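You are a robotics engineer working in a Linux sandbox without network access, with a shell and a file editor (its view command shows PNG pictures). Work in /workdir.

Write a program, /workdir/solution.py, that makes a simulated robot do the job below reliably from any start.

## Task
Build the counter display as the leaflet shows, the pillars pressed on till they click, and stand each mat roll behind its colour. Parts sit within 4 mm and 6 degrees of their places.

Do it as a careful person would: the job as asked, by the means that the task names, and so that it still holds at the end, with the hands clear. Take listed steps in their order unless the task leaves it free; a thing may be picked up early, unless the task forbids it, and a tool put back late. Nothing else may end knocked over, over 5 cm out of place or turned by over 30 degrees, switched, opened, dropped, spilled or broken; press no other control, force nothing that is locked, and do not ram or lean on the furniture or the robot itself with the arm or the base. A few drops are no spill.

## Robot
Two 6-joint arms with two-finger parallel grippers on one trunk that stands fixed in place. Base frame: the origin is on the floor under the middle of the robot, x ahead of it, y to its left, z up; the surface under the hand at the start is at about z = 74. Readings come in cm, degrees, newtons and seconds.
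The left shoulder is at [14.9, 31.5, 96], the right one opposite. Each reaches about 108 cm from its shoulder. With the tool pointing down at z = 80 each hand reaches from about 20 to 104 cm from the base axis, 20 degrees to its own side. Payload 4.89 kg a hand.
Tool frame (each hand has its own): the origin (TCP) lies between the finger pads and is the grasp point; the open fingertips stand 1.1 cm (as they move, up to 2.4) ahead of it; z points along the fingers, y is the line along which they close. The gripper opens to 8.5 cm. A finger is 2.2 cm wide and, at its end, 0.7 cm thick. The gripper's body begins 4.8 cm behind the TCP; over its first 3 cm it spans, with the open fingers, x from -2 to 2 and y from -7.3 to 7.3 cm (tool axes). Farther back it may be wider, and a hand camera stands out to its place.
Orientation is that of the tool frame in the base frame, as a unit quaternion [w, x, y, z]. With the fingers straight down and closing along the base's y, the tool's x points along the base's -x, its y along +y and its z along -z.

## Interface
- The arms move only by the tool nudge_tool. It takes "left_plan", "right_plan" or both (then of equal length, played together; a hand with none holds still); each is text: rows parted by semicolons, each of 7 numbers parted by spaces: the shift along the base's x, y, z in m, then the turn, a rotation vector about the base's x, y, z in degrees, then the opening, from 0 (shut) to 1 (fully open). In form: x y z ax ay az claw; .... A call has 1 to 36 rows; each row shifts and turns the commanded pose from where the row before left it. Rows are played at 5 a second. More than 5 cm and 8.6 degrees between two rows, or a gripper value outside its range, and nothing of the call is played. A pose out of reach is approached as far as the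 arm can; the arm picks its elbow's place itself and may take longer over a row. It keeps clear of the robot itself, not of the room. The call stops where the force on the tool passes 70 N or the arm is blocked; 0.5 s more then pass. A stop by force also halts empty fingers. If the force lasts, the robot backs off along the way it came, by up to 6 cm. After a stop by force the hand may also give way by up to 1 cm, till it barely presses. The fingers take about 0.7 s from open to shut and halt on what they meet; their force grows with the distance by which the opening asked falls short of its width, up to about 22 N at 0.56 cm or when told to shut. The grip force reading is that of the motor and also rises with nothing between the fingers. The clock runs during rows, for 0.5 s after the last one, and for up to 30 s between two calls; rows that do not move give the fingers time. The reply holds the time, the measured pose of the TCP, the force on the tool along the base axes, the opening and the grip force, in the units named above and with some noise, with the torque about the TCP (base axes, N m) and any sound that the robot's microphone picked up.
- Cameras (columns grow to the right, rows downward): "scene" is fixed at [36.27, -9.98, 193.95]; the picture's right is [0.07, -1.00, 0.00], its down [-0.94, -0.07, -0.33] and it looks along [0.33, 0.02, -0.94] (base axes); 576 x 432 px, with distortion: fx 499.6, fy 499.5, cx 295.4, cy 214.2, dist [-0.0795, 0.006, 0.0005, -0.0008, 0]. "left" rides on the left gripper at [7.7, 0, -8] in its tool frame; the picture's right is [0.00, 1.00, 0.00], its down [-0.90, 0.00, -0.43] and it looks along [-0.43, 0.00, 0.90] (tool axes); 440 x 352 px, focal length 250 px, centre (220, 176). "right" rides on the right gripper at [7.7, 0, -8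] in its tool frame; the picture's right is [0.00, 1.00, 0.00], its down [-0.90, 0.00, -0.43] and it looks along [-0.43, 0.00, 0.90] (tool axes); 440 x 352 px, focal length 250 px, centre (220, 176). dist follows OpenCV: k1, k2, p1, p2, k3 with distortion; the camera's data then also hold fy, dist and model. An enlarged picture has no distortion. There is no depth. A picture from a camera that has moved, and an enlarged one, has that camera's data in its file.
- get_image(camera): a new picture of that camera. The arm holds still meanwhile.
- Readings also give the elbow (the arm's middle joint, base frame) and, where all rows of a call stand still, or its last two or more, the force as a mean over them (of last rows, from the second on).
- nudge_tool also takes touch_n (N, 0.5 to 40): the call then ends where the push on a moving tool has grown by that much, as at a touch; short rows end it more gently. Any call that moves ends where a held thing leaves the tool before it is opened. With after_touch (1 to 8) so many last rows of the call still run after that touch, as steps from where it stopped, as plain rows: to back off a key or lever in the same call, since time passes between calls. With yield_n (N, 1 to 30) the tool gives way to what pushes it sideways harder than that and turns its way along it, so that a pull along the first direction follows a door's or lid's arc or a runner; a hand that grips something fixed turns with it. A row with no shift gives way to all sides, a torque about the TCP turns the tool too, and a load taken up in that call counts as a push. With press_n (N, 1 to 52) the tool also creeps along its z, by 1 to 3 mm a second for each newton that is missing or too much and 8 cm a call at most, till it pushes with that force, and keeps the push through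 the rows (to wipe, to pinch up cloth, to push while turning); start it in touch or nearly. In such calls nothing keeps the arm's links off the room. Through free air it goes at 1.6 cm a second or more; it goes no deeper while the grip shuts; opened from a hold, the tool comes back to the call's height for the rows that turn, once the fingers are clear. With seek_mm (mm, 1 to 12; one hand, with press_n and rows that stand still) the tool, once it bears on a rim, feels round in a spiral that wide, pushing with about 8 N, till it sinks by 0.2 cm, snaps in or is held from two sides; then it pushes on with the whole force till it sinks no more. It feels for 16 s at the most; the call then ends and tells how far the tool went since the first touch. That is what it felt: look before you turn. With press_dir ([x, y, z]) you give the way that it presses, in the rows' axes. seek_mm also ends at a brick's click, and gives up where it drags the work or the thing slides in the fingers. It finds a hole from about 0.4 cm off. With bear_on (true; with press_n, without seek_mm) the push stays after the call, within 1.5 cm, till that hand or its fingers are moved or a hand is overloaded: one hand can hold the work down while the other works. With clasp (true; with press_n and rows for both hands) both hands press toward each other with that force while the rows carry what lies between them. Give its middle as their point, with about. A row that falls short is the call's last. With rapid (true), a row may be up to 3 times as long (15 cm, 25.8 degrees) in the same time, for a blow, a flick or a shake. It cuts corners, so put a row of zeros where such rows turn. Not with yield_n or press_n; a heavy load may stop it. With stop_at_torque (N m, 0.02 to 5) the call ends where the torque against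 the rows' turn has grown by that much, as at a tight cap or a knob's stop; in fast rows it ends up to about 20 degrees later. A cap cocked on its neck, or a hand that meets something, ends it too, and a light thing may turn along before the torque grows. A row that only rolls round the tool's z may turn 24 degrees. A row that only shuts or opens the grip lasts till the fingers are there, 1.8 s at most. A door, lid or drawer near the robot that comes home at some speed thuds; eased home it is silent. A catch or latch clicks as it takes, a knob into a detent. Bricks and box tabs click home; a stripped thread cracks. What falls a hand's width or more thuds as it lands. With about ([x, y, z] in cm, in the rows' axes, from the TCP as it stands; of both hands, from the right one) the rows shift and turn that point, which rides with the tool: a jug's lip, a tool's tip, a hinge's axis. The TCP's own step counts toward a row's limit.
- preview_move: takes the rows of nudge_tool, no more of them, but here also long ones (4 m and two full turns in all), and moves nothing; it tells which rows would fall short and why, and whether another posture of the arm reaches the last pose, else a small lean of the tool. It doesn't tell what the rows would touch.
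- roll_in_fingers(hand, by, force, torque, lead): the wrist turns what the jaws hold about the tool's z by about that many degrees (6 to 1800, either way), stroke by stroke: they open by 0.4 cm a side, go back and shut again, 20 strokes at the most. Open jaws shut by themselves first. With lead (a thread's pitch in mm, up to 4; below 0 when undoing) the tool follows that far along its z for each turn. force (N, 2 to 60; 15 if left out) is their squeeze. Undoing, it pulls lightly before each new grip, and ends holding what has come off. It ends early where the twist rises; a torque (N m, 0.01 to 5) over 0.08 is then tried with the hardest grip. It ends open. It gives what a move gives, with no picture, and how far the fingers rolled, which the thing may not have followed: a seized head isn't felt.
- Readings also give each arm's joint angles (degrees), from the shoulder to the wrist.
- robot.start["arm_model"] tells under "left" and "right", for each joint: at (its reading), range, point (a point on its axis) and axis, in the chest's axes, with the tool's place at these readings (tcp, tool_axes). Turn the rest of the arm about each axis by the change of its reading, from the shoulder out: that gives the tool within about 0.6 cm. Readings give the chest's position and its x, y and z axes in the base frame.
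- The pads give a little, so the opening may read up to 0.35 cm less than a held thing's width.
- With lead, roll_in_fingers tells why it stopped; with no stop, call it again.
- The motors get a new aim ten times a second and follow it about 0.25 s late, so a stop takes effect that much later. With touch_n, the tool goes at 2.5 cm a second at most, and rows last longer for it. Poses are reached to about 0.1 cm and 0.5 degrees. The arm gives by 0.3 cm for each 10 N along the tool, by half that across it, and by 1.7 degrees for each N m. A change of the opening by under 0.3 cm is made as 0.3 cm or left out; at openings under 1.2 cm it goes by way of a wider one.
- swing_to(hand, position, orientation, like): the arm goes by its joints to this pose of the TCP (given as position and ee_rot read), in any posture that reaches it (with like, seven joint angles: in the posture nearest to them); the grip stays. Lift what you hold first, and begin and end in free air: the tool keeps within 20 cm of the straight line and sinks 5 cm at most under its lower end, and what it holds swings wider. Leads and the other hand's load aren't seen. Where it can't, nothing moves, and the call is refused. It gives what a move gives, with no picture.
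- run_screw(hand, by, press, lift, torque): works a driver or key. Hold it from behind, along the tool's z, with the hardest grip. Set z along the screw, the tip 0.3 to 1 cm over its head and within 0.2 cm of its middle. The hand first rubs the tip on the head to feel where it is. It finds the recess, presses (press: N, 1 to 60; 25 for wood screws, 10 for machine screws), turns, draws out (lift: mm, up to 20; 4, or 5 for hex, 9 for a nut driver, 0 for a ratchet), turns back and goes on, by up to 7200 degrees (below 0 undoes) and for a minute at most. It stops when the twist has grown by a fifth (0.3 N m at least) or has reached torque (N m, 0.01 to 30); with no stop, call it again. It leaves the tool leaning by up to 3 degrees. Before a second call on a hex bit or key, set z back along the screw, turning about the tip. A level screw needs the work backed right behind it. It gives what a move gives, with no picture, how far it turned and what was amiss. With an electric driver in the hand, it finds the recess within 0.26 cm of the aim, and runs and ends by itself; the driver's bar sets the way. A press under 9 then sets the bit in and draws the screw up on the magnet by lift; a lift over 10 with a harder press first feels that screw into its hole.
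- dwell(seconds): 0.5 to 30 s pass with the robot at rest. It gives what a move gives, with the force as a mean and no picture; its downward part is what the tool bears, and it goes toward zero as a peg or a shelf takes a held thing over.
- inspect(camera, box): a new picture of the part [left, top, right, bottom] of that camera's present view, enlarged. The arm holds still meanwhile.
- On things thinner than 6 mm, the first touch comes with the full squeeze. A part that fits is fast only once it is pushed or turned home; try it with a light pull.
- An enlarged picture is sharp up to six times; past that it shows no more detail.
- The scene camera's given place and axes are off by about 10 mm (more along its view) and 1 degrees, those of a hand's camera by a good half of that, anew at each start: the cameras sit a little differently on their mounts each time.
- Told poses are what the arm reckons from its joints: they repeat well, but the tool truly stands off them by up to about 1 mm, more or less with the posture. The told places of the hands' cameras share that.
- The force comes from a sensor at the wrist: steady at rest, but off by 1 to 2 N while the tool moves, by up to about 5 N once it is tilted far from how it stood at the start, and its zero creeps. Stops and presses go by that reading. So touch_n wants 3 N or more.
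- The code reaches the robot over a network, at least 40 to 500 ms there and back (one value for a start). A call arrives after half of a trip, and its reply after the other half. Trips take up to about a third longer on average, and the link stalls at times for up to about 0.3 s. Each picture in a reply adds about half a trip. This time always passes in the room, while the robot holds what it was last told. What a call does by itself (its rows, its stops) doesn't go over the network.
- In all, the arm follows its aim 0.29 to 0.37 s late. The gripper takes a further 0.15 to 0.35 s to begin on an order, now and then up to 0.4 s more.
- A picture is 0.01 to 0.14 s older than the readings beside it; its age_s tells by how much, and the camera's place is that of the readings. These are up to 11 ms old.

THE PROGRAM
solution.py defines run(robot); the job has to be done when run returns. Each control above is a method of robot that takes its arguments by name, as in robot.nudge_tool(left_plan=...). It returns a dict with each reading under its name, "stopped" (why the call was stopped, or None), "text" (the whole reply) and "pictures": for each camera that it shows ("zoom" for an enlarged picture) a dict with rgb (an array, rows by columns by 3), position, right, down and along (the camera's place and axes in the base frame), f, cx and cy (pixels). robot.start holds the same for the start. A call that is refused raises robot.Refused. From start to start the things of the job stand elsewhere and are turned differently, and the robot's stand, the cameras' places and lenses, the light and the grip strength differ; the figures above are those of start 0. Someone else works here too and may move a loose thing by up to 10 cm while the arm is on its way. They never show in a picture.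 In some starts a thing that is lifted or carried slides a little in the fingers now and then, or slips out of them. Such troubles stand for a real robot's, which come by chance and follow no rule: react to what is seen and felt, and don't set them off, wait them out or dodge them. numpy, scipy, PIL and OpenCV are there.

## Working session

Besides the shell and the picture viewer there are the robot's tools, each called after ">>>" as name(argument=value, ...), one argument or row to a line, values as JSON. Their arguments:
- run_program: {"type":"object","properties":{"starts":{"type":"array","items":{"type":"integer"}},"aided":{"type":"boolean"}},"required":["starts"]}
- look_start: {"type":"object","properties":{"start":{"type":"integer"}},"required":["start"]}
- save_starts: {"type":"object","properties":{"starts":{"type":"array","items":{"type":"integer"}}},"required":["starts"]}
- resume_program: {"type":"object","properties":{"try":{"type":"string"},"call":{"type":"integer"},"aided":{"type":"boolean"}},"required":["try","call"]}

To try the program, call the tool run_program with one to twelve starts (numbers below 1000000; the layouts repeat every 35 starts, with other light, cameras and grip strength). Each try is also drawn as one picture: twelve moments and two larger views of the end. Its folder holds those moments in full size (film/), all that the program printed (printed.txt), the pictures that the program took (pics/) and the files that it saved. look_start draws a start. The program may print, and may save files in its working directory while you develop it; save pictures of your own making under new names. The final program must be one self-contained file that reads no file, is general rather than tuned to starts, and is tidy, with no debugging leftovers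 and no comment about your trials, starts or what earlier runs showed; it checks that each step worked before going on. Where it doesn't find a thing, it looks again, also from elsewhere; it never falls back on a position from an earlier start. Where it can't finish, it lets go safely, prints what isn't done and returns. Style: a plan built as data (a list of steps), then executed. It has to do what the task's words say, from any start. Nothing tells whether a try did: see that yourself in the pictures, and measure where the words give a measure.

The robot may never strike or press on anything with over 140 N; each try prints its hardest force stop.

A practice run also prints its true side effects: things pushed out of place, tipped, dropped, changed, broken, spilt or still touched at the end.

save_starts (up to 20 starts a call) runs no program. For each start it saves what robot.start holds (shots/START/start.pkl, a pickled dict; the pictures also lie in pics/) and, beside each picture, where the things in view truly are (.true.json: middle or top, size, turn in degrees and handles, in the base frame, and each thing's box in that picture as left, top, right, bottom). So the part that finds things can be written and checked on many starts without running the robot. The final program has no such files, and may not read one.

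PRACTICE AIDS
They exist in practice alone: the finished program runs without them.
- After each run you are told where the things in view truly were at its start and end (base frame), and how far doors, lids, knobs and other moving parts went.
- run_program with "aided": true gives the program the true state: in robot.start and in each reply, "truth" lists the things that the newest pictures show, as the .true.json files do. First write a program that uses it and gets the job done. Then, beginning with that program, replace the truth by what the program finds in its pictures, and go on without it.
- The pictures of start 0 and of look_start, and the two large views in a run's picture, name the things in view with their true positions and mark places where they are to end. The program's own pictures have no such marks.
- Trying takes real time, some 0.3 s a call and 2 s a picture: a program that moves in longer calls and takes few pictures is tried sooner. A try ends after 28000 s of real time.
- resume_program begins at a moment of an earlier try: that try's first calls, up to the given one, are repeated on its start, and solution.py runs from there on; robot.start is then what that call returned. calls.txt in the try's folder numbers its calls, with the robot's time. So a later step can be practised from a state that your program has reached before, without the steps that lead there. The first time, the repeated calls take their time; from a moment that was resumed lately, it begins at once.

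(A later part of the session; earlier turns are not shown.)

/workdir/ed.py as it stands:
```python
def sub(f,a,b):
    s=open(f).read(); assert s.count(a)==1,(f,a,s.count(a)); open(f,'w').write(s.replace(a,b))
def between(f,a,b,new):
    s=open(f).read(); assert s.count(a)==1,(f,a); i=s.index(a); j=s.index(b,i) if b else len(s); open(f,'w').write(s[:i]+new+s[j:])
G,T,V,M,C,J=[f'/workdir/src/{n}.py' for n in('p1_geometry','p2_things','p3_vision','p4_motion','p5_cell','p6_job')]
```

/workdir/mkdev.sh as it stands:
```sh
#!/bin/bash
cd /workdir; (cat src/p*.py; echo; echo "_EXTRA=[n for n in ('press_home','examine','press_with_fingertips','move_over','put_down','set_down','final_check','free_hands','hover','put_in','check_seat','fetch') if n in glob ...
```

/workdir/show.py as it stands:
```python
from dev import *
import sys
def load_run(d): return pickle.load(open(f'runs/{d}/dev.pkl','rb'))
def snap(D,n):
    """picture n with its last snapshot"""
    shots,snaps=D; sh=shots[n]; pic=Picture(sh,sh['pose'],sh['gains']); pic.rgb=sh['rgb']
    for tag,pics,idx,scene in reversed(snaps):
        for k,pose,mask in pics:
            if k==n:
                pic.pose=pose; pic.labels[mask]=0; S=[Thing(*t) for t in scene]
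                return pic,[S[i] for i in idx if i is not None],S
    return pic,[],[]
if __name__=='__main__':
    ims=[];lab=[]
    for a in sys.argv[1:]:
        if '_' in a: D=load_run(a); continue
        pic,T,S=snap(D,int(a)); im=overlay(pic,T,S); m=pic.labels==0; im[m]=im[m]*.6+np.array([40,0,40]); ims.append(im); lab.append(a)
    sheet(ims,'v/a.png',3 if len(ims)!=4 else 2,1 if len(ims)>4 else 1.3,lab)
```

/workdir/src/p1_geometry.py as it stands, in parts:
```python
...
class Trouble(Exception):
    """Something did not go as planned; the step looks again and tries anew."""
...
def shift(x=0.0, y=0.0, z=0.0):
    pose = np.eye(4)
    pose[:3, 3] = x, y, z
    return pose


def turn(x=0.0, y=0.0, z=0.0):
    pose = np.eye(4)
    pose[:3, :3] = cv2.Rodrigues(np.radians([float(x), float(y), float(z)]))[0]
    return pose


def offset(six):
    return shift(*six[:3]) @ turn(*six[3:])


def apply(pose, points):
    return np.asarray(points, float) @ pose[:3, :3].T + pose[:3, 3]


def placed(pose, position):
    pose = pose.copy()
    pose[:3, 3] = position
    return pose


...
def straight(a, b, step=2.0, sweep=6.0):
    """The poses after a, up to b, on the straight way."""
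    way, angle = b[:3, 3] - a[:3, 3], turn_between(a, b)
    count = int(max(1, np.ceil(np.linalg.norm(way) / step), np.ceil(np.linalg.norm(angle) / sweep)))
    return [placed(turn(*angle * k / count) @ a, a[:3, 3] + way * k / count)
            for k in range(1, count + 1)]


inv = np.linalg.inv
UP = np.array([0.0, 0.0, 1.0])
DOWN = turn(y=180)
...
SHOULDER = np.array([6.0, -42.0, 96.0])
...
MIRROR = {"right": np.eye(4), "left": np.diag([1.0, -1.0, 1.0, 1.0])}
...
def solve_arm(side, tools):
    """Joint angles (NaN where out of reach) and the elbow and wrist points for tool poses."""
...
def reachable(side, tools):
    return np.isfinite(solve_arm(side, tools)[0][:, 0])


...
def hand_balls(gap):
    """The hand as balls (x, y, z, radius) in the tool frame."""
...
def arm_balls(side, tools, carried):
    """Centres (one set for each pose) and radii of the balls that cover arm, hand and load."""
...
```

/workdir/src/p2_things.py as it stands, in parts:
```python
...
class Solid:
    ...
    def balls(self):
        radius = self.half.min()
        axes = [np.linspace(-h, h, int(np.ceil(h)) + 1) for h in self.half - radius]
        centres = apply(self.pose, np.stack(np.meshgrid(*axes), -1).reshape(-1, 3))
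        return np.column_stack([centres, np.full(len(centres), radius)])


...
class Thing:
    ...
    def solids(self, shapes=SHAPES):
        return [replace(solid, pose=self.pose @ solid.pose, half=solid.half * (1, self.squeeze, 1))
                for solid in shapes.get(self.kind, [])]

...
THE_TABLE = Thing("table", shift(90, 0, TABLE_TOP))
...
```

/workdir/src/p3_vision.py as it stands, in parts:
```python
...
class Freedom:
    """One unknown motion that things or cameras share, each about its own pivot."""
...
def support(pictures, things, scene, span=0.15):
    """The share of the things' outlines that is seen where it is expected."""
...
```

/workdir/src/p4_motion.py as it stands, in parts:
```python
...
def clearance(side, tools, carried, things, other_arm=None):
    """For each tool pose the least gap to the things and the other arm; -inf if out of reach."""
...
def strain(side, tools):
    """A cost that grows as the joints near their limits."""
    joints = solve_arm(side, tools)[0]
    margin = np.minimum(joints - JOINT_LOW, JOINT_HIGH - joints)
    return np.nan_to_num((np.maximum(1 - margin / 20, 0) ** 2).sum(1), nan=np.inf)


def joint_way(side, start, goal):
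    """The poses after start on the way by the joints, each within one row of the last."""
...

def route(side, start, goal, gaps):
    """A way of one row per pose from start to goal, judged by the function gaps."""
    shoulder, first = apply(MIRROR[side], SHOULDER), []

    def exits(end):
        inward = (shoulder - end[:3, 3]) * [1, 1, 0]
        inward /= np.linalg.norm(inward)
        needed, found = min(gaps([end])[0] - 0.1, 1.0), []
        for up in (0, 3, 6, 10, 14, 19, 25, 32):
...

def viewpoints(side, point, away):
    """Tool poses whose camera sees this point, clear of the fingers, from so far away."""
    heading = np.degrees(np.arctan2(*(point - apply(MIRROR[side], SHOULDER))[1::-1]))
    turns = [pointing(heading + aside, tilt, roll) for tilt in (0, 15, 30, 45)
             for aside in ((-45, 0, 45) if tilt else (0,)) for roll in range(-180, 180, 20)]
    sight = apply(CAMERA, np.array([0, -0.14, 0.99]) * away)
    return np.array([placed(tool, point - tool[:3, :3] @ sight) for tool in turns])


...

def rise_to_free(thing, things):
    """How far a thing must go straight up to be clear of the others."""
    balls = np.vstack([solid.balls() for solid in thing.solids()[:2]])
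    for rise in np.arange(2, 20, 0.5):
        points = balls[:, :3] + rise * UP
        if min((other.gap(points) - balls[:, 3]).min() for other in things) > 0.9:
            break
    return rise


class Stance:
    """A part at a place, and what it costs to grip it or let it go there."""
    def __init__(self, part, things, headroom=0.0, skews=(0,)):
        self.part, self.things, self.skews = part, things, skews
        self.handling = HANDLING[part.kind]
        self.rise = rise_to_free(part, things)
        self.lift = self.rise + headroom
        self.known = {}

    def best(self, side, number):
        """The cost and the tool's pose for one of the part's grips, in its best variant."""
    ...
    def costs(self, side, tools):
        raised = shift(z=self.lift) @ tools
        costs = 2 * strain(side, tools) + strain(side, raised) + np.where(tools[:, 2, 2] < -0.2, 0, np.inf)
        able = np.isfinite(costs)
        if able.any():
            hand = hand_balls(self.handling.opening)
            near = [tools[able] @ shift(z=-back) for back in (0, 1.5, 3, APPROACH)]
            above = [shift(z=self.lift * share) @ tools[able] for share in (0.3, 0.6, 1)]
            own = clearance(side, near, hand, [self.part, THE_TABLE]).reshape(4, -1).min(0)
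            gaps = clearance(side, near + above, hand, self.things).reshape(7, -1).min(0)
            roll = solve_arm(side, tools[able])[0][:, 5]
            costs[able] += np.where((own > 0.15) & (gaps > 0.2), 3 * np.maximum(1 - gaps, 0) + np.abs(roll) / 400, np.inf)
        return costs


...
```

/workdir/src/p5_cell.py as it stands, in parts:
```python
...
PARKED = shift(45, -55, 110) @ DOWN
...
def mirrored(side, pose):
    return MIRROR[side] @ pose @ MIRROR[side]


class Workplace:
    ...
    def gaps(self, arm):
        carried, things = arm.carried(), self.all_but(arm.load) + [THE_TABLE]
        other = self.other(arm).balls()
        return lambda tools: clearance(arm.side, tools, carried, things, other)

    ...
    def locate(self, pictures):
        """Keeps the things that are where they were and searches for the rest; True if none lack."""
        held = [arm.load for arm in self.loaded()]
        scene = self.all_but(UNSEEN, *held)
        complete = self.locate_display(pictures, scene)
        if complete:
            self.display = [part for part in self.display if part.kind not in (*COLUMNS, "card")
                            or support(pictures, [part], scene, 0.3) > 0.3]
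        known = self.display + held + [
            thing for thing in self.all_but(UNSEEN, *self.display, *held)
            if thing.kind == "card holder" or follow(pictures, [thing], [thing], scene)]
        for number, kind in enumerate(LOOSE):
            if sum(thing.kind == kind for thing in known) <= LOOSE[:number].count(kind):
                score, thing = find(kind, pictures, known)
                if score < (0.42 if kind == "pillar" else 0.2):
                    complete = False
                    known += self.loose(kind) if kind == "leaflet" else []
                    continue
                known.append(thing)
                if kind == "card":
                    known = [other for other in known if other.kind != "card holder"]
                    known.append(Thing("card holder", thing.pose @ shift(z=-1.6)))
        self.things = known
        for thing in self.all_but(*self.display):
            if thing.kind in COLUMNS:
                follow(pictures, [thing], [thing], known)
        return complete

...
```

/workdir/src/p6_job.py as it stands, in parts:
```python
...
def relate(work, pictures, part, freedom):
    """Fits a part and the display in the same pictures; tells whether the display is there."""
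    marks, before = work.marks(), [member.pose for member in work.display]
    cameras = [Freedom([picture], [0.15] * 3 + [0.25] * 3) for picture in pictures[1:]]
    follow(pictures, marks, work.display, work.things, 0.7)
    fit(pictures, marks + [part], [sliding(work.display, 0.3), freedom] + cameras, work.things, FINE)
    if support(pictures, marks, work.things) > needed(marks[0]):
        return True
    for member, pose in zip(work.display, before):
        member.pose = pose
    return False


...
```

```bash
cd /workdir && python3 sm.py 024; tail -32 runs/024_start4/log.txt | cut -c1-220; grep -A22 "STEP the header" runs/024_start18/log.txt | cut -c1-230 | head -50
```

```text
start1 P1:R15 P2:R15 P3:L15 P4:L45 do:R0L30 bp:R20 bp:L20 fp:L20 br:L20 fp:L20 fr:L20 hc:L55 636.0s  | pill0.10/0x4 deck0.00/0x1 roll0.17/0x6 card0.26/2x1 
start3 P1:R15(slid0.2/3) P2:L15 P3:L15 P4:R15(slid0.2/4) do:R0 fp:R20 fp:L20 fr:R20 bp:L20 bp:R20 br:R20 hc:L-55 612.5s  | pill0.14/0x4 deck0.00/0x1 roll0.21/0x6 card0.13/0x1 
start4 P1:R15 P2:R15 P3:R15 P4:R45x0(! the pillar is not where it was) P4:R65 do:R-0 br:R20 fr:L20x0(! no free way ! no free way ! no free way ! no free way ! no free way ! no free way) 478.2s  | pill0.16/0x4 deck0.10/0x1 roll8.40/0x9 card29.50/0x1 
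start5 P1:L30 P2:R15 P3:L45 P4:L45 do:R-0 fr:L20 br:L20 fp:L20 bp:L20 fp:L20 bp:L20 hc:L-55 620.0s  | pill0.08/0x4 deck0.00/0x1 roll0.11/0x6 card0.07/0x1 
start9 P1:L30 P2:L30 P3:L15 P4:L45 do:R0L0 fp:L20 bp:L20 fp:L20 bp:L20 fr:L20 br:L20 hc:L55 638.6s  | pill0.08/0x4 deck0.10/0x1 roll0.18/0x6 card0.23/2x1 
start18 P1:L15 P2:R15 P3:R15 P4:R15 do:R-45R-0 fr:R20 fp:R20 fp:L20 br:L20 bp:L20 bp:L20 hc:L-55x5(gone gone ! the display is not where it was) hc:R-0 757.5s  | pill0.10/0x4 deck0.00/0x1 roll0.20/0x6 card0.25/2x1 
 332.6 #114  press_home -> True
 338.3 #117 STEP the deck on the pillars
 338.3 #117   PICK deck right grip 21 tilt -0 at [83.07 -33.52 74] cost 0.0
 344.0 #119    settle deck True pic 33 moved [0 0 0] sup 0.96 err [-.04 -.02 0] yaw 0.4 tilt 0.0/0
 349.2 #121    . r 5 None   p [80.33, -38.64, 77.2] F [-0.4, -0.1, 0.6] gap 3.76
 363.4 #128   sight True pic 34 inhand [-.01 -.03 .02] [-.03 -.05 .07] sup 0.87 carrier [-.03 .11] -0.11 sup 0.97 err [-.06 -.10 .02] yaw 0.4 tilt 0.2/0 | err [-.15 .04 0] yaw -0.5
 368.1 #131   sight True pic 36 inhand [0 0 0] [-.07 .11 .01] sup 0.91 carrier [.07 -.05] -0.01 sup 0.95 err [0 -.01 0] yaw -0.2 tilt 0.0/0 | err [-.08 -.01 0] yaw -0.5
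 372.4 #134   sight True pic 38 inhand [.01 0 -.01] [.01 .02 .04] sup 0.92 carrier [0 0] -0.03 sup 0.96 err [-.05 -.07 -.03] yaw 0.3 tilt 0.1/0 | err [-.08 -.01 0] yaw -0.6
 379.2 #136   . r 6    p [80.53, -13.19, 85.24] F [-0.9, -1.1, 0.4] gap 1.47
 379.2 #138   sight True pic 40 inhand [-.01 .01 -.02] [.19 .22 -.02] sup 0.97 carrier [-.07 -.01] -0.03 sup 0.74 err [-.10 -.01 .01] yaw 0.4 tilt 0.1/0 | err [-.15 -.02 0] yaw -0.6
 388.4 #143   CHECK pic 42 off [0 0 0] [0 0 0] sup 0.94 carrier 0.76 err [-.13 -.11 0] yaw -0.6 tilt 0.0/0
 388.4 #143 STEP the back red roll
 396.3 #144   PICK red roll right grip 4 tilt 20 at [72.19 9.62 74.60] cost 0.0
 399.5 #146    settle red roll True pic 44 moved [-.01 -.04 0] sup 0.80 err [-.03 -.02 0] tilt 0.0/0
 404.8 #148    . r 5 None   p [71.99, 9.41, 88.33] F [-1.0, -0.6, -0.2] gap 4.77
 415.1 #153   sight True pic 45 inhand [.07 -.02 .03] [.01 -.30 -.02] sup 0.66 carrier [.09 .01] 0.00 sup 0.97 err [-.09 -.08 .11] tilt 0.6/0 | err [-.03 -.10 0] yaw -0.5
 418.3 #155   sight True pic 46 inhand [-.02 0 .02] [-.02 .08 .02] sup 0.67 carrier [-.02 0] -0.04 sup 0.97 err [-.01 -.06 .05] tilt 0.3/0 | err [-.05 -.10 0] yaw -0.6
 426.1 #157   . r 6    p [86.63, -10.0, 89.14] F [-1.6, 0.0, 1.3] gap 2.69
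 431.8 #161   CHECK pic 47 off [0 0 0] [0 0 0] sup 0.84 carrier 0.95 err [-.02 .06 0] tilt 0.0/0
 431.8 #161 STEP the front red roll
 438.9 #162   PICK red roll left grip 5 tilt 20 at [78.84 14.41 74.60] cost 0.3
 445.3 #164    settle red roll True pic 48 moved [.02 .03 0] sup 0.69 err [-.04 .04 0] tilt 0.0/0
 451.2 #166    . l 5 None   p [79.16, 14.21, 89.7] F [-0.9, -1.2, 0.9] gap 4.72
 456.4 #169     !! travel Trouble no free way
 456.4 #169     !! travel Trouble no free way
 456.4 #169     !! travel Trouble no free way
 456.4 #169     !! travel Trouble no free way
 456.4 #169     !! travel Trouble no free way
 456.4 #169     !! travel Trouble no free way
 465.1 #170 . l 4    p [79.2, 14.17, 89.61] F [-1.1, -1.6, 1.1] gap 2.69
 478.2 #174 FINAL card 29.50/0 deck 0.10/0 pill 0.09/0 pill 0.10/0 pill 0.13/0 pill 0.16/0 roll 0.12/0 roll 10.90/0 roll 11.59/0 roll 12.93/0 roll 17.37/0 roll 18.26/0 roll 23.14/0 roll 23.91/0 roll 8.40/0
 478.2 #174 END real 365s cpu 84s pics 49
 497.2 #228 STEP the header card in its slot
 497.2 #228   PICK card left grip 51 tilt -55 at [103.90 26.64 75.60] cost 7.2
 508.7 #231    settle card True pic 53 moved [-.03 .17 0] sup 0.76 err [-.13 .11 0] yaw -1.3 tilt 0.0/0
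 513.2 #233    . l 5 None   p [103.82, 27.66, 89.43] F [2.7, -2.8, -0.2] gap 5.98
 535.2 #241   sight True pic 54 inhand [-.05 0 .12] [.02 -.38 -.01] sup 0.75 carrier [-.12 -.14] 0.23 sup 0.94 err [.01 -.19 -.06] yaw 0.2 tilt 0.5/0 | err [-.06 -.39 0] yaw 0.3
 540.8 #244   sight True pic 56 inhand [.01 0 .03] [-.01 -.04 -.01] sup 0.80 carrier [.02 -.03] 0.18 sup 0.89 err [.02 -.23 -.04] yaw 0.2 tilt 0.2/0 | err [-.05 -.42 0] yaw 0.5
 545.8 #246   . l 6    p [81.81, -3.72, 96.47] F [3.6, -1.3, -0.8] gap 0.38
 545.8 #248   sight False pic 58 inhand [.13 .01 -.19] [-.01 .47 .03] sup 0.87 carrier [0 0] 0.00 sup 0.50 err [-.01 .09 -.04] yaw 0.6 tilt 0.8/1 | err [-.05 -.32 0] yaw 0.5
 549.0 #251   sight True pic 60 inhand [-.13 0 .12] [.01 -.57 -.01] sup 0.81 carrier [.02 .03] 0.11 sup 0.82 err [-.02 -.16 .03] yaw -0.4 tilt 0.4/1 | err [-.03 -.29 0] yaw 0.6
 551.6 #254   sight True pic 62 inhand [.06 0 -.04] [-.01 .24 -.01] sup 0.81 carrier [-.04 .16] -0.28 sup 0.85 err [-.01 -.14 -.01] yaw 0.4 tilt 0.4/0 | err [-.07 -.13 0] yaw 0.3
 554.0 #257   sight True pic 64 inhand [-.07 0 .08] [.01 -.16 0] sup 0.79 carrier [.01 -.18] 0.16 sup 0.90 err [.01 -.18 -.05] yaw 0.4 tilt 0.3/0 | err [-.06 -.31 0] yaw 0.5
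 559.2 #259   . l 6    p [81.89, -3.62, 96.37] F [2.4, -2.5, -1.1] gap 0.38
 559.2 #261   sight False pic 66 inhand [.11 0 -.16] [-.02 .60 .01] sup 0.82 carrier [0 0] 0.00 sup 0.46 err [.02 .03 -.02] yaw 0.4 tilt 0.2/0 | err [-.06 -.31 0] yaw 0.5
 562.3 #264   sight True pic 68 inhand [-.10 -.01 .16] [.03 -.52 -.02] sup 0.80 carrier [.01 -.02] -0.12 sup 0.83 err [-.02 -.22 -.05] yaw 0.4 tilt 0.1/0 | err [-.05 -.33 0] yaw 0.3
 567.8 #267   . l 6    p [82.05, -3.83, 98.35] F [2.9, -1.6, -2.5] gap 0.38
 569.1 #270   sight True pic 70 inhand [.04 0 -.06] [-.01 .06 0] sup 0.83 carrier [.02 .13] -0.08 sup 0.91 err [-.04 -.08 -.05] yaw 0.4 tilt 0.4/0 | err [-.03 -.20 0] yaw 0.3
 571.6 #273   sight True pic 72 inhand [.01 0 0] [0 .04 -.01] sup 0.80 carrier [-.01 .03] -0.08 sup 0.87 err [.04 -.11 -.09] yaw 0.4 tilt 0.2/0 | err [-.04 -.17 0] yaw 0.2
 577.0 #276   . l 6    p [81.59, -3.36, 98.38] F [3.4, -2.6, -2.0] gap 0.38
 578.3 #279   sight True pic 74 inhand [-.06 0 .08] [0 -.15 0] sup 0.80 carrier [.01 -.20] 0.17 sup 0.91 err [-.06 -.20 -.04] yaw 0.4 tilt 0.1/0 | err [-.03 -.36 0] yaw 0.4
 581.0 #282   sight True pic 76 inhand [-.03 .01 -.01] [-.01 0 .01] sup 0.80 carrier [.01 0] -0.00 sup 0.88 err [.02 -.16 -.02] yaw 0.4 tilt 0.1/0 | err [-.03 -.36 0] yaw 0.3
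 587.3 #285   . l 6    p [82.09, -3.65, 96.38] F [2.8, -2.7, -1.5] gap 0.38
 587.3 #287   sight True pic 78 inhand [.14 0 -.15] [0 .50 -.01] sup 0.88 carrier [-.03 .39] -0.28 sup 0.72 err [0 .01 -.05] yaw 0.3 tilt 0.3/0 | err [-.16 .03 0] yaw 0.1
 593.4 #292   CHECK pic 80 off [-.45 -.10 -.10] [.73 .02 -.50] sup 0.88 carrier 0.33 err [.03 -.35 -.10] yaw -0.4 tilt 0.7/0
--
 640.2 #307 STEP the header card in its slot
 648.6 #308   PICK card right grip 45 tilt -0 at [81.73 -4.37 82.50] cost 0.2
 658.9 #311    settle card True pic 88 moved [.54 -.30 0] sup 0.76 err [.47 -.38 -.10] yaw 0.2 tilt 0.7/0
 663.3 #313    . r 5 None   p [82.45, -4.67, 96.72] F [0.4, 0.2, -0.6] gap 5.98
 680.2 #321   sight True pic 89 inhand [-.10 -.01 -.04] [.03 -.63 -.03] sup 0.72 carrier [.01 0] -0.23 sup 0.96 err [-.01 -.07 -.01] yaw -0.1 tilt 0.8/0 | err [0 .02 0] yaw -0.1
 686.0 #324   sight True pic 91 inhand [-.07 0 0] [-.01 0 0] sup 0.70 carrier [-.01 .02] -0.02 sup 0.94 err [-.05 -.04 .01] yaw -0.1 tilt 0.1/1 | err [-.01 .03 0] yaw -0.1
 694.0 #326   . r 6    p [81.92, -4.37, 96.75] F [0.1, 0.3, 0.4] gap 0.38
 694.0 #328   sight True pic 93 inhand [-.18 0 -.03] [0 .78 .01] sup 0.78 carrier [-.04 -.01] 0.05 sup 0.95 err [-.08 .05 -.01] yaw -0.1 tilt 0.5/0 | err [-.05 .02 0] yaw -0.1
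 703.2 #333   CHECK pic 95 off [0 0 0] [0 0 0] sup 0.61 carrier 0.95 err [.21 -.05 0] yaw -0.1 tilt 0.0/2
 749.7 #348  LOCATE True base* 0.64 pill* 0.46 pill* 0.39 pill* 0.42 pill* 0.51 deck* 0.86 red * 0.77 pink* 0.70 purp* 0.71 red * 0.72 pink* 0.57 purp* 0.52 card* 0.15 leaf 0.89 roll 0.95
 749.7 #348 free_hands -> 
 757.5 #349 FINAL card 0.25/2 deck 0.00/0 pill 0.08/0 pill 0.08/0 pill 0.09/0 pill 0.10/0 roll 0.05/0 roll 0.11/0 roll 0.13/0 roll 0.13/0 roll 0.17/0 roll 0.20/0
 757.5 #349 END real 617s cpu 128s pics 103
```

```bash
cd /workdir && grep -B3 -A8 "pillar is not where" runs/024_start4/log.txt | cut -c1-220; python3 show.py 024_start18 58 59 80 81 024_start4 24 48
```

```text
 224.1 #83    examine -> 
 224.1 #83    PICK pillar right grip 10 tilt 45 at [62.50 -24.96 75] cost 0.1
 231.7 #85     settle pillar False pic 23 moved [0 0 0] sup 0.00 err [-1.07 -6.55 0] tilt 90.0/90
 231.7 #85     !! pick_up Trouble the pillar is not where it was
 231.7 #85  free_hands -> 
 276.2 #99    settle pillar False pic 24 moved [0 0 0] sup 0.00 err [-1.07 -6.55 0] tilt 90.0/90
 276.2 #99   LOCATE True base* 0.94 pill* 0.87 pill* 0.87 pill* 0.86 deck 0.99 leaf 0.88 card 0.80 red  0.65 pink 0.76 purp 0.71 red  0.69 pink 0.77 purp 0.59 roll 0.92 pill 0.94
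 276.2 #99  STEP pillar 4 on its stud
 300.7 #102    settle pillar True pic 30 moved [0 0 0] sup 0.91 err [-.10 .01 0] tilt 90.0/90
 300.7 #102   examine -> 
 300.7 #102   PICK pillar right grip 12 tilt 65 at [64.13 -18.76 75] cost 1.0
 308.3 #104    settle pillar True pic 31 moved [.03 -.06 0] sup 0.94 err [-.07 -.05 0] tilt 90.0/90
```

View /workdir/v/a.png

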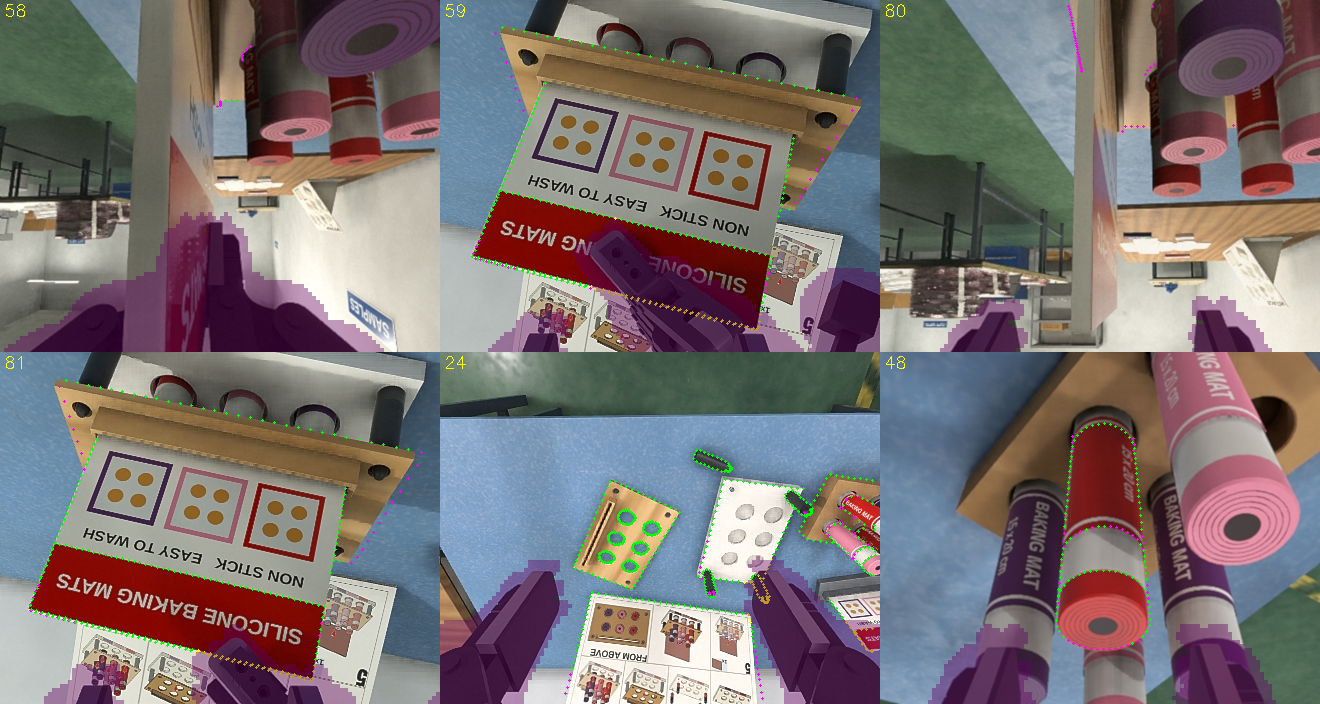

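```bash
cd /workdir && cat > t27.py <<'EOF'
from show import *
D=load_run('024_start4'); pic,T,S=snap(D,48); part=T[0]
others=[t for t in S if t is not part]
st=Stance(part,others); c,tool=st.best('left',5); print(c,tool[:3,3],st.rise)
in_hand=inv(tool)@part.pose; tool=shift(z=st.rise+.5)@tool
carried=np.vstack([hand_balls(2.7)]+[s.balls() for s in Thing(part.kind,in_hand).solids()[:2]])
c,r=arm_balls('right',PARKED,hand_balls(4.7)); other=np.column_stack([c[0],r])
g=lambda t:clearance('left',t,carried,others+[THE_TABLE],other)
print(g([shift(z=k)@tool for k in range(0,33,2)]))
print(g([shift(z=k)@tool for k in np.arange(0,3,.25)]))
print(solve_arm('left',[shift(z=k)@tool for k in range(0,33,4)])[0])
for o in others: print(o.kind,clearance('left',[shift(z=k)@tool for k in range(0,16,2)],carried,[o]))
EOF
python3 t27.py
```

```text
0.34187448488502636 [78.49 14.19 89.62] 4.0
[1.9  2.14 2.14 2.14 2.14 2.14 2.89 4.   4.   4.   4.   4.   4.   4.   4.   4.   4.  ]
[1.9  2.14 2.14 2.14 2.14 2.14 2.14 2.14 2.14 2.14 2.14 2.14]
[[ 15.7   37.69  74.95 126.05 104.98  47.31]
 [ 15.7   35.75  72.01 121.16 104.98  47.31]
 [ 15.7   34.24  68.42 116.07 104.98  47.31]
 [ 15.7   33.22  64.13 110.75 104.98  47.31]
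 [ 15.7   32.73  59.03 105.18 104.98  47.31]
 [ 15.7   32.87  52.97  99.24 104.98  47.31]
 [ 15.7   33.78  45.6   92.8  104.98  47.31]
 [ 15.7   35.81  36.24  85.46 104.98  47.31]
 [ 15.7   40.04  22.62  76.07 104.98  47.31]]
base [4. 4. 4. 4. 4. 4. 4. 4.]
pillar [4. 4. 4. 4. 4. 4. 4. 4.]
pillar [4. 4. 4. 4. 4. 4. 4. 4.]
pillar [4. 4. 4. 4. 4. 4. 4. 4.]
deck [4. 4. 4. 4. 4. 4. 4. 4.]
leaflet [4. 4. 4. 4. 4. 4. 4. 4.]
card [4. 4. 4. 4. 4. 4. 4. 4.]
card holder [4. 4. 4. 4. 4. 4. 4. 4.]
red roll [4. 4. 4. 4. 4. 4. 4. 4.]
pink roll [2.23 2.23 2.23 2.23 2.23 2.23 2.96 4.  ]
purple roll [2.14 2.14 2.14 2.14 2.14 2.14 2.89 4.  ]
pink roll [4. 4. 4. 4. 4. 4. 4. 4.]
purple roll [2.17 2.17 2.17 2.17 2.17 2.17 2.92 4.  ]
roll holder [1.9 3.9 4.  4.  4.  4.  4.  4. ]
pillar [4. 4. 4. 4. 4. 4. 4. 4.]
```

```bash
cd /workdir && sed -i 's|^in_hand=inv|tool=pic.pose@inv(CAMERA)@shift(z=5); print(tool)\nin_hand=inv|' t27.py && python3 t27.py
```

```text
0.34187448488502636 [78.49 14.19 89.62] 4.0
[[ 0.5  -0.84 -0.19 79.01]
 [-0.8  -0.54  0.28 13.55]
 [-0.34  0.02 -0.94 89.62]
 [ 0.    0.    0.    1.  ]]
[1.9  2.14 2.14 2.14 2.14 -inf -inf -inf -inf -inf -inf -inf -inf -inf -inf -inf -inf]
[1.9  2.14 2.14 2.14 2.14 2.14 2.14 2.14 2.14 2.14 2.14 2.14]
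[[ 15.3   56.4   33.52  74.43 102.47 139.34]
 [ 15.3   57.02  26.49  68.01 102.47 139.34]
 [ 15.3   59.88  14.98  59.36 102.47 139.34]
 [   nan    nan    nan    nan    nan    nan]
 [   nan    nan    nan    nan    nan    nan]
 [   nan    nan    nan    nan    nan    nan]
 [   nan    nan    nan    nan    nan    nan]
 [   nan    nan    nan    nan    nan    nan]
 [   nan    nan    nan    nan    nan    nan]]
base [  4.   4.   4.   4.   4. -inf -inf -inf]
pillar [  4.   4.   4.   4.   4. -inf -inf -inf]
pillar [  4.   4.   4.   4.   4. -inf -inf -inf]
pillar [  4.   4.   4.   4.   4. -inf -inf -inf]
deck [  4.   4.   4.   4.   4. -inf -inf -inf]
leaflet [  4.   4.   4.   4.   4. -inf -inf -inf]
card [  4.   4.   4.   4.   4. -inf -inf -inf]
card holder [  4.   4.   4.   4.   4. -inf -inf -inf]
red roll [  4.   4.   4.   4.   4. -inf -inf -inf]
pink roll [2.23 2.23 2.23 2.23 2.23 -inf -inf -inf]
purple roll [2.14 2.14 2.14 2.14 2.14 -inf -inf -inf]
pink roll [  4.   4.   4.   4.   4. -inf -inf -inf]
purple roll [2.17 2.17 2.17 2.17 2.17 -inf -inf -inf]
roll holder [ 1.9  3.9  4.   4.   4.  -inf -inf -inf]
pillar [  4.   4.   4.   4.   4. -inf -inf -inf]
```

```bash
cd /workdir && python3 - <<'EOF'
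from ed import *
between(M,'def route(side, start, goal, gaps):','def viewpoints','''def plain_exits(side, end):
    """Ways out of a tight place, upward and towards the shoulder: cost, corner, last pose."""
    inward = (apply(MIRROR[side], SHOULDER) - end[:3, 3]) * [1, 1, 0]
    inward /= np.linalg.norm(inward)
    for up, back in product((0, 3, 6, 10, 14, 19, 25, 32), (0, 7, 16, 28)):
        for early in (0, 0.5) if up and back else (0,):
            yield up + 1.2 * back + early, shift(z=up * early) @ end, shift(*up * UP + back * inward) @ end


def odd_exits(side, end):
    """The plain ways out and many more, in all directions and with the tool turning."""
    yield from plain_exits(side, end)
    dice = np.random.default_rng(0)
    for _ in range(300):
        way, spin = dice.uniform((-15, -15, 0), (15, 15, 25)), dice.normal(0, (12, 12, 70))
        corner = placed(turn(z=spin[2] * dice.random()) @ end, end[:3, 3] + UP * way[2] * dice.random())
        yield np.linalg.norm(way) + np.linalg.norm(spin) / 5, corner, placed(turn(*spin) @ end, end[:3, 3] + way)


def route(side, start, goal, gaps):
    """A way of one row per pose from start to goal, judged by the function gaps."""
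    def free(exits, end):
        allowed, found = min(gaps([end])[0] - 0.1, 1.0), []
        for cost, corner, via in exits(side, end):
            room = gaps([via])[0]
            if room > 2:
                way = [pose for a, b in ((end, corner), (corner, via)) if not np.allclose(a, b)
                       for pose in straight(a, b, 3)]
                if gaps(way + [via]).min() > allowed:
                    found.append((cost + 25 * (room < 2.8), way))
        return sorted(found, key=lambda pair: pair[0])[:45]

    first = []
    if not reachable(side, start)[0]:
        near = [start @ offset(sign * size * row) for size in (1, 2.5, 4) for sign in (-1, 1)
                for row in np.diag([1, 1, 1, 2, 2, 2])]
        start = max(near, key=lambda tool: gaps([tool])[0])
        first = [start]
    if not reachable(side, [start, goal]).all():
        raise Trouble("the pose is out of reach")
    for exits in (plain_exits, odd_exits):
        pairs = product(free(exits, start), free(exits, goal))
        for (_, out), (_, into) in sorted(pairs, key=lambda pair: pair[0][0] + pair[1][0]):
            way = joint_way(side, ([start] + out)[-1], ([goal] + into)[-1])
            if gaps(way).min() > 2:
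                return first + out + out[-1:] + way + ([goal] + into)[::-1]
    raise Trouble("no free way")


''')
sub(M,'''def rise_to_free(thing, things):
    """How far a thing must go straight up to be clear of the others."""''','''def rise_to_free(thing, things, room=0.9):
    """How far a thing must go straight up to be so far clear of the others."""''')
sub(M,'for other in things) > 0.9:','for other in things) > room:')
sub(M,'''        self.lift = self.rise + headroom
''','''        self.lift = self.rise + headroom
        self.escape = rise_to_free(part, things, 2.8)
''')
sub(M,'''        able = np.isfinite(costs)
''','''        costs += np.minimum(strain(side, shift(z=self.escape) @ tools), 2) / 2
        able = np.isfinite(costs)
''')
sub(J,'''    cameras = [Freedom([picture], [0.15] * 3 + [0.25] * 3) for picture in pictures[1:]]
''','''    cameras = [Freedom([picture], [0.12] * 3 + [0.2] * 3) for picture in pictures if len(pictures) > 1]
''')
sub(C,'''                            or support(pictures, [part], scene, 0.3) > 0.3]''','''                            or support(pictures, [part], scene, 0.8 if part.kind == "card" else 0.3) > 0.3]''')
EOF
./mkdev.sh; cat >> t27.py <<'EOF'
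t=time.time(); w=route('left',tool,mirrored('left',PARKED),g); print(len(w),time.time()-t, g(w).round(1))
t=time.time(); w=route('left',shift(70,20,110)@DOWN,mirrored('left',PARKED),g); print(len(w),time.time()-t)
print(st.escape, Stance(part,others).best('left',5))
EOF
python3 t27.py | tail -8
```

```text
roll holder [ 1.9  3.9  4.   4.   4.  -inf -inf -inf]
pillar [  4.   4.   4.   4.   4. -inf -inf -inf]
29 5.437376022338867 [2.1 2.1 2.7 4.  4.  4.  4.  3.9 3.9 4.  4.  4.  4.  4.  4.  4.  4.  4.  4.  4.  4.  4.  4.  4.  4.  4.  4.  4.  4. ]
14 0.6413314342498779
16.5 (np.float64(0.34187448488502636), array([[-0.78, -0.55,  0.29, 78.49],
       [-0.52,  0.84,  0.19, 14.19],
       [-0.34,  0.  , -0.94, 89.62],
       [ 0.  ,  0.  ,  0.  ,  1.  ]]))
```

```bash
cd /workdir && python3 - <<'EOF'
from ed import *
sub(M,'''        allowed, found = min(gaps([end])[0] - 0.1, 1.0), []
        for cost, corner, via in exits(side, end):
            room = gaps([via])[0]
            if room > 2:
''','''        allowed, found, options = min(gaps([end])[0] - 0.1, 1.0), [], list(exits(side, end))
        for (cost, corner, via), room in zip(options, gaps([via for _, _, via in options])):
            if room > 2:
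''')
EOF
./mkdev.sh; python3 t27.py | tail -6 | head -2 | cut -c1-80
```

```text
29 3.825078010559082 [2.1 2.1 2.7 4.  4.  4.  4.  3.9 3.9 4.  4.  4.  4.  4.  4.
14 0.4130997657775879
```

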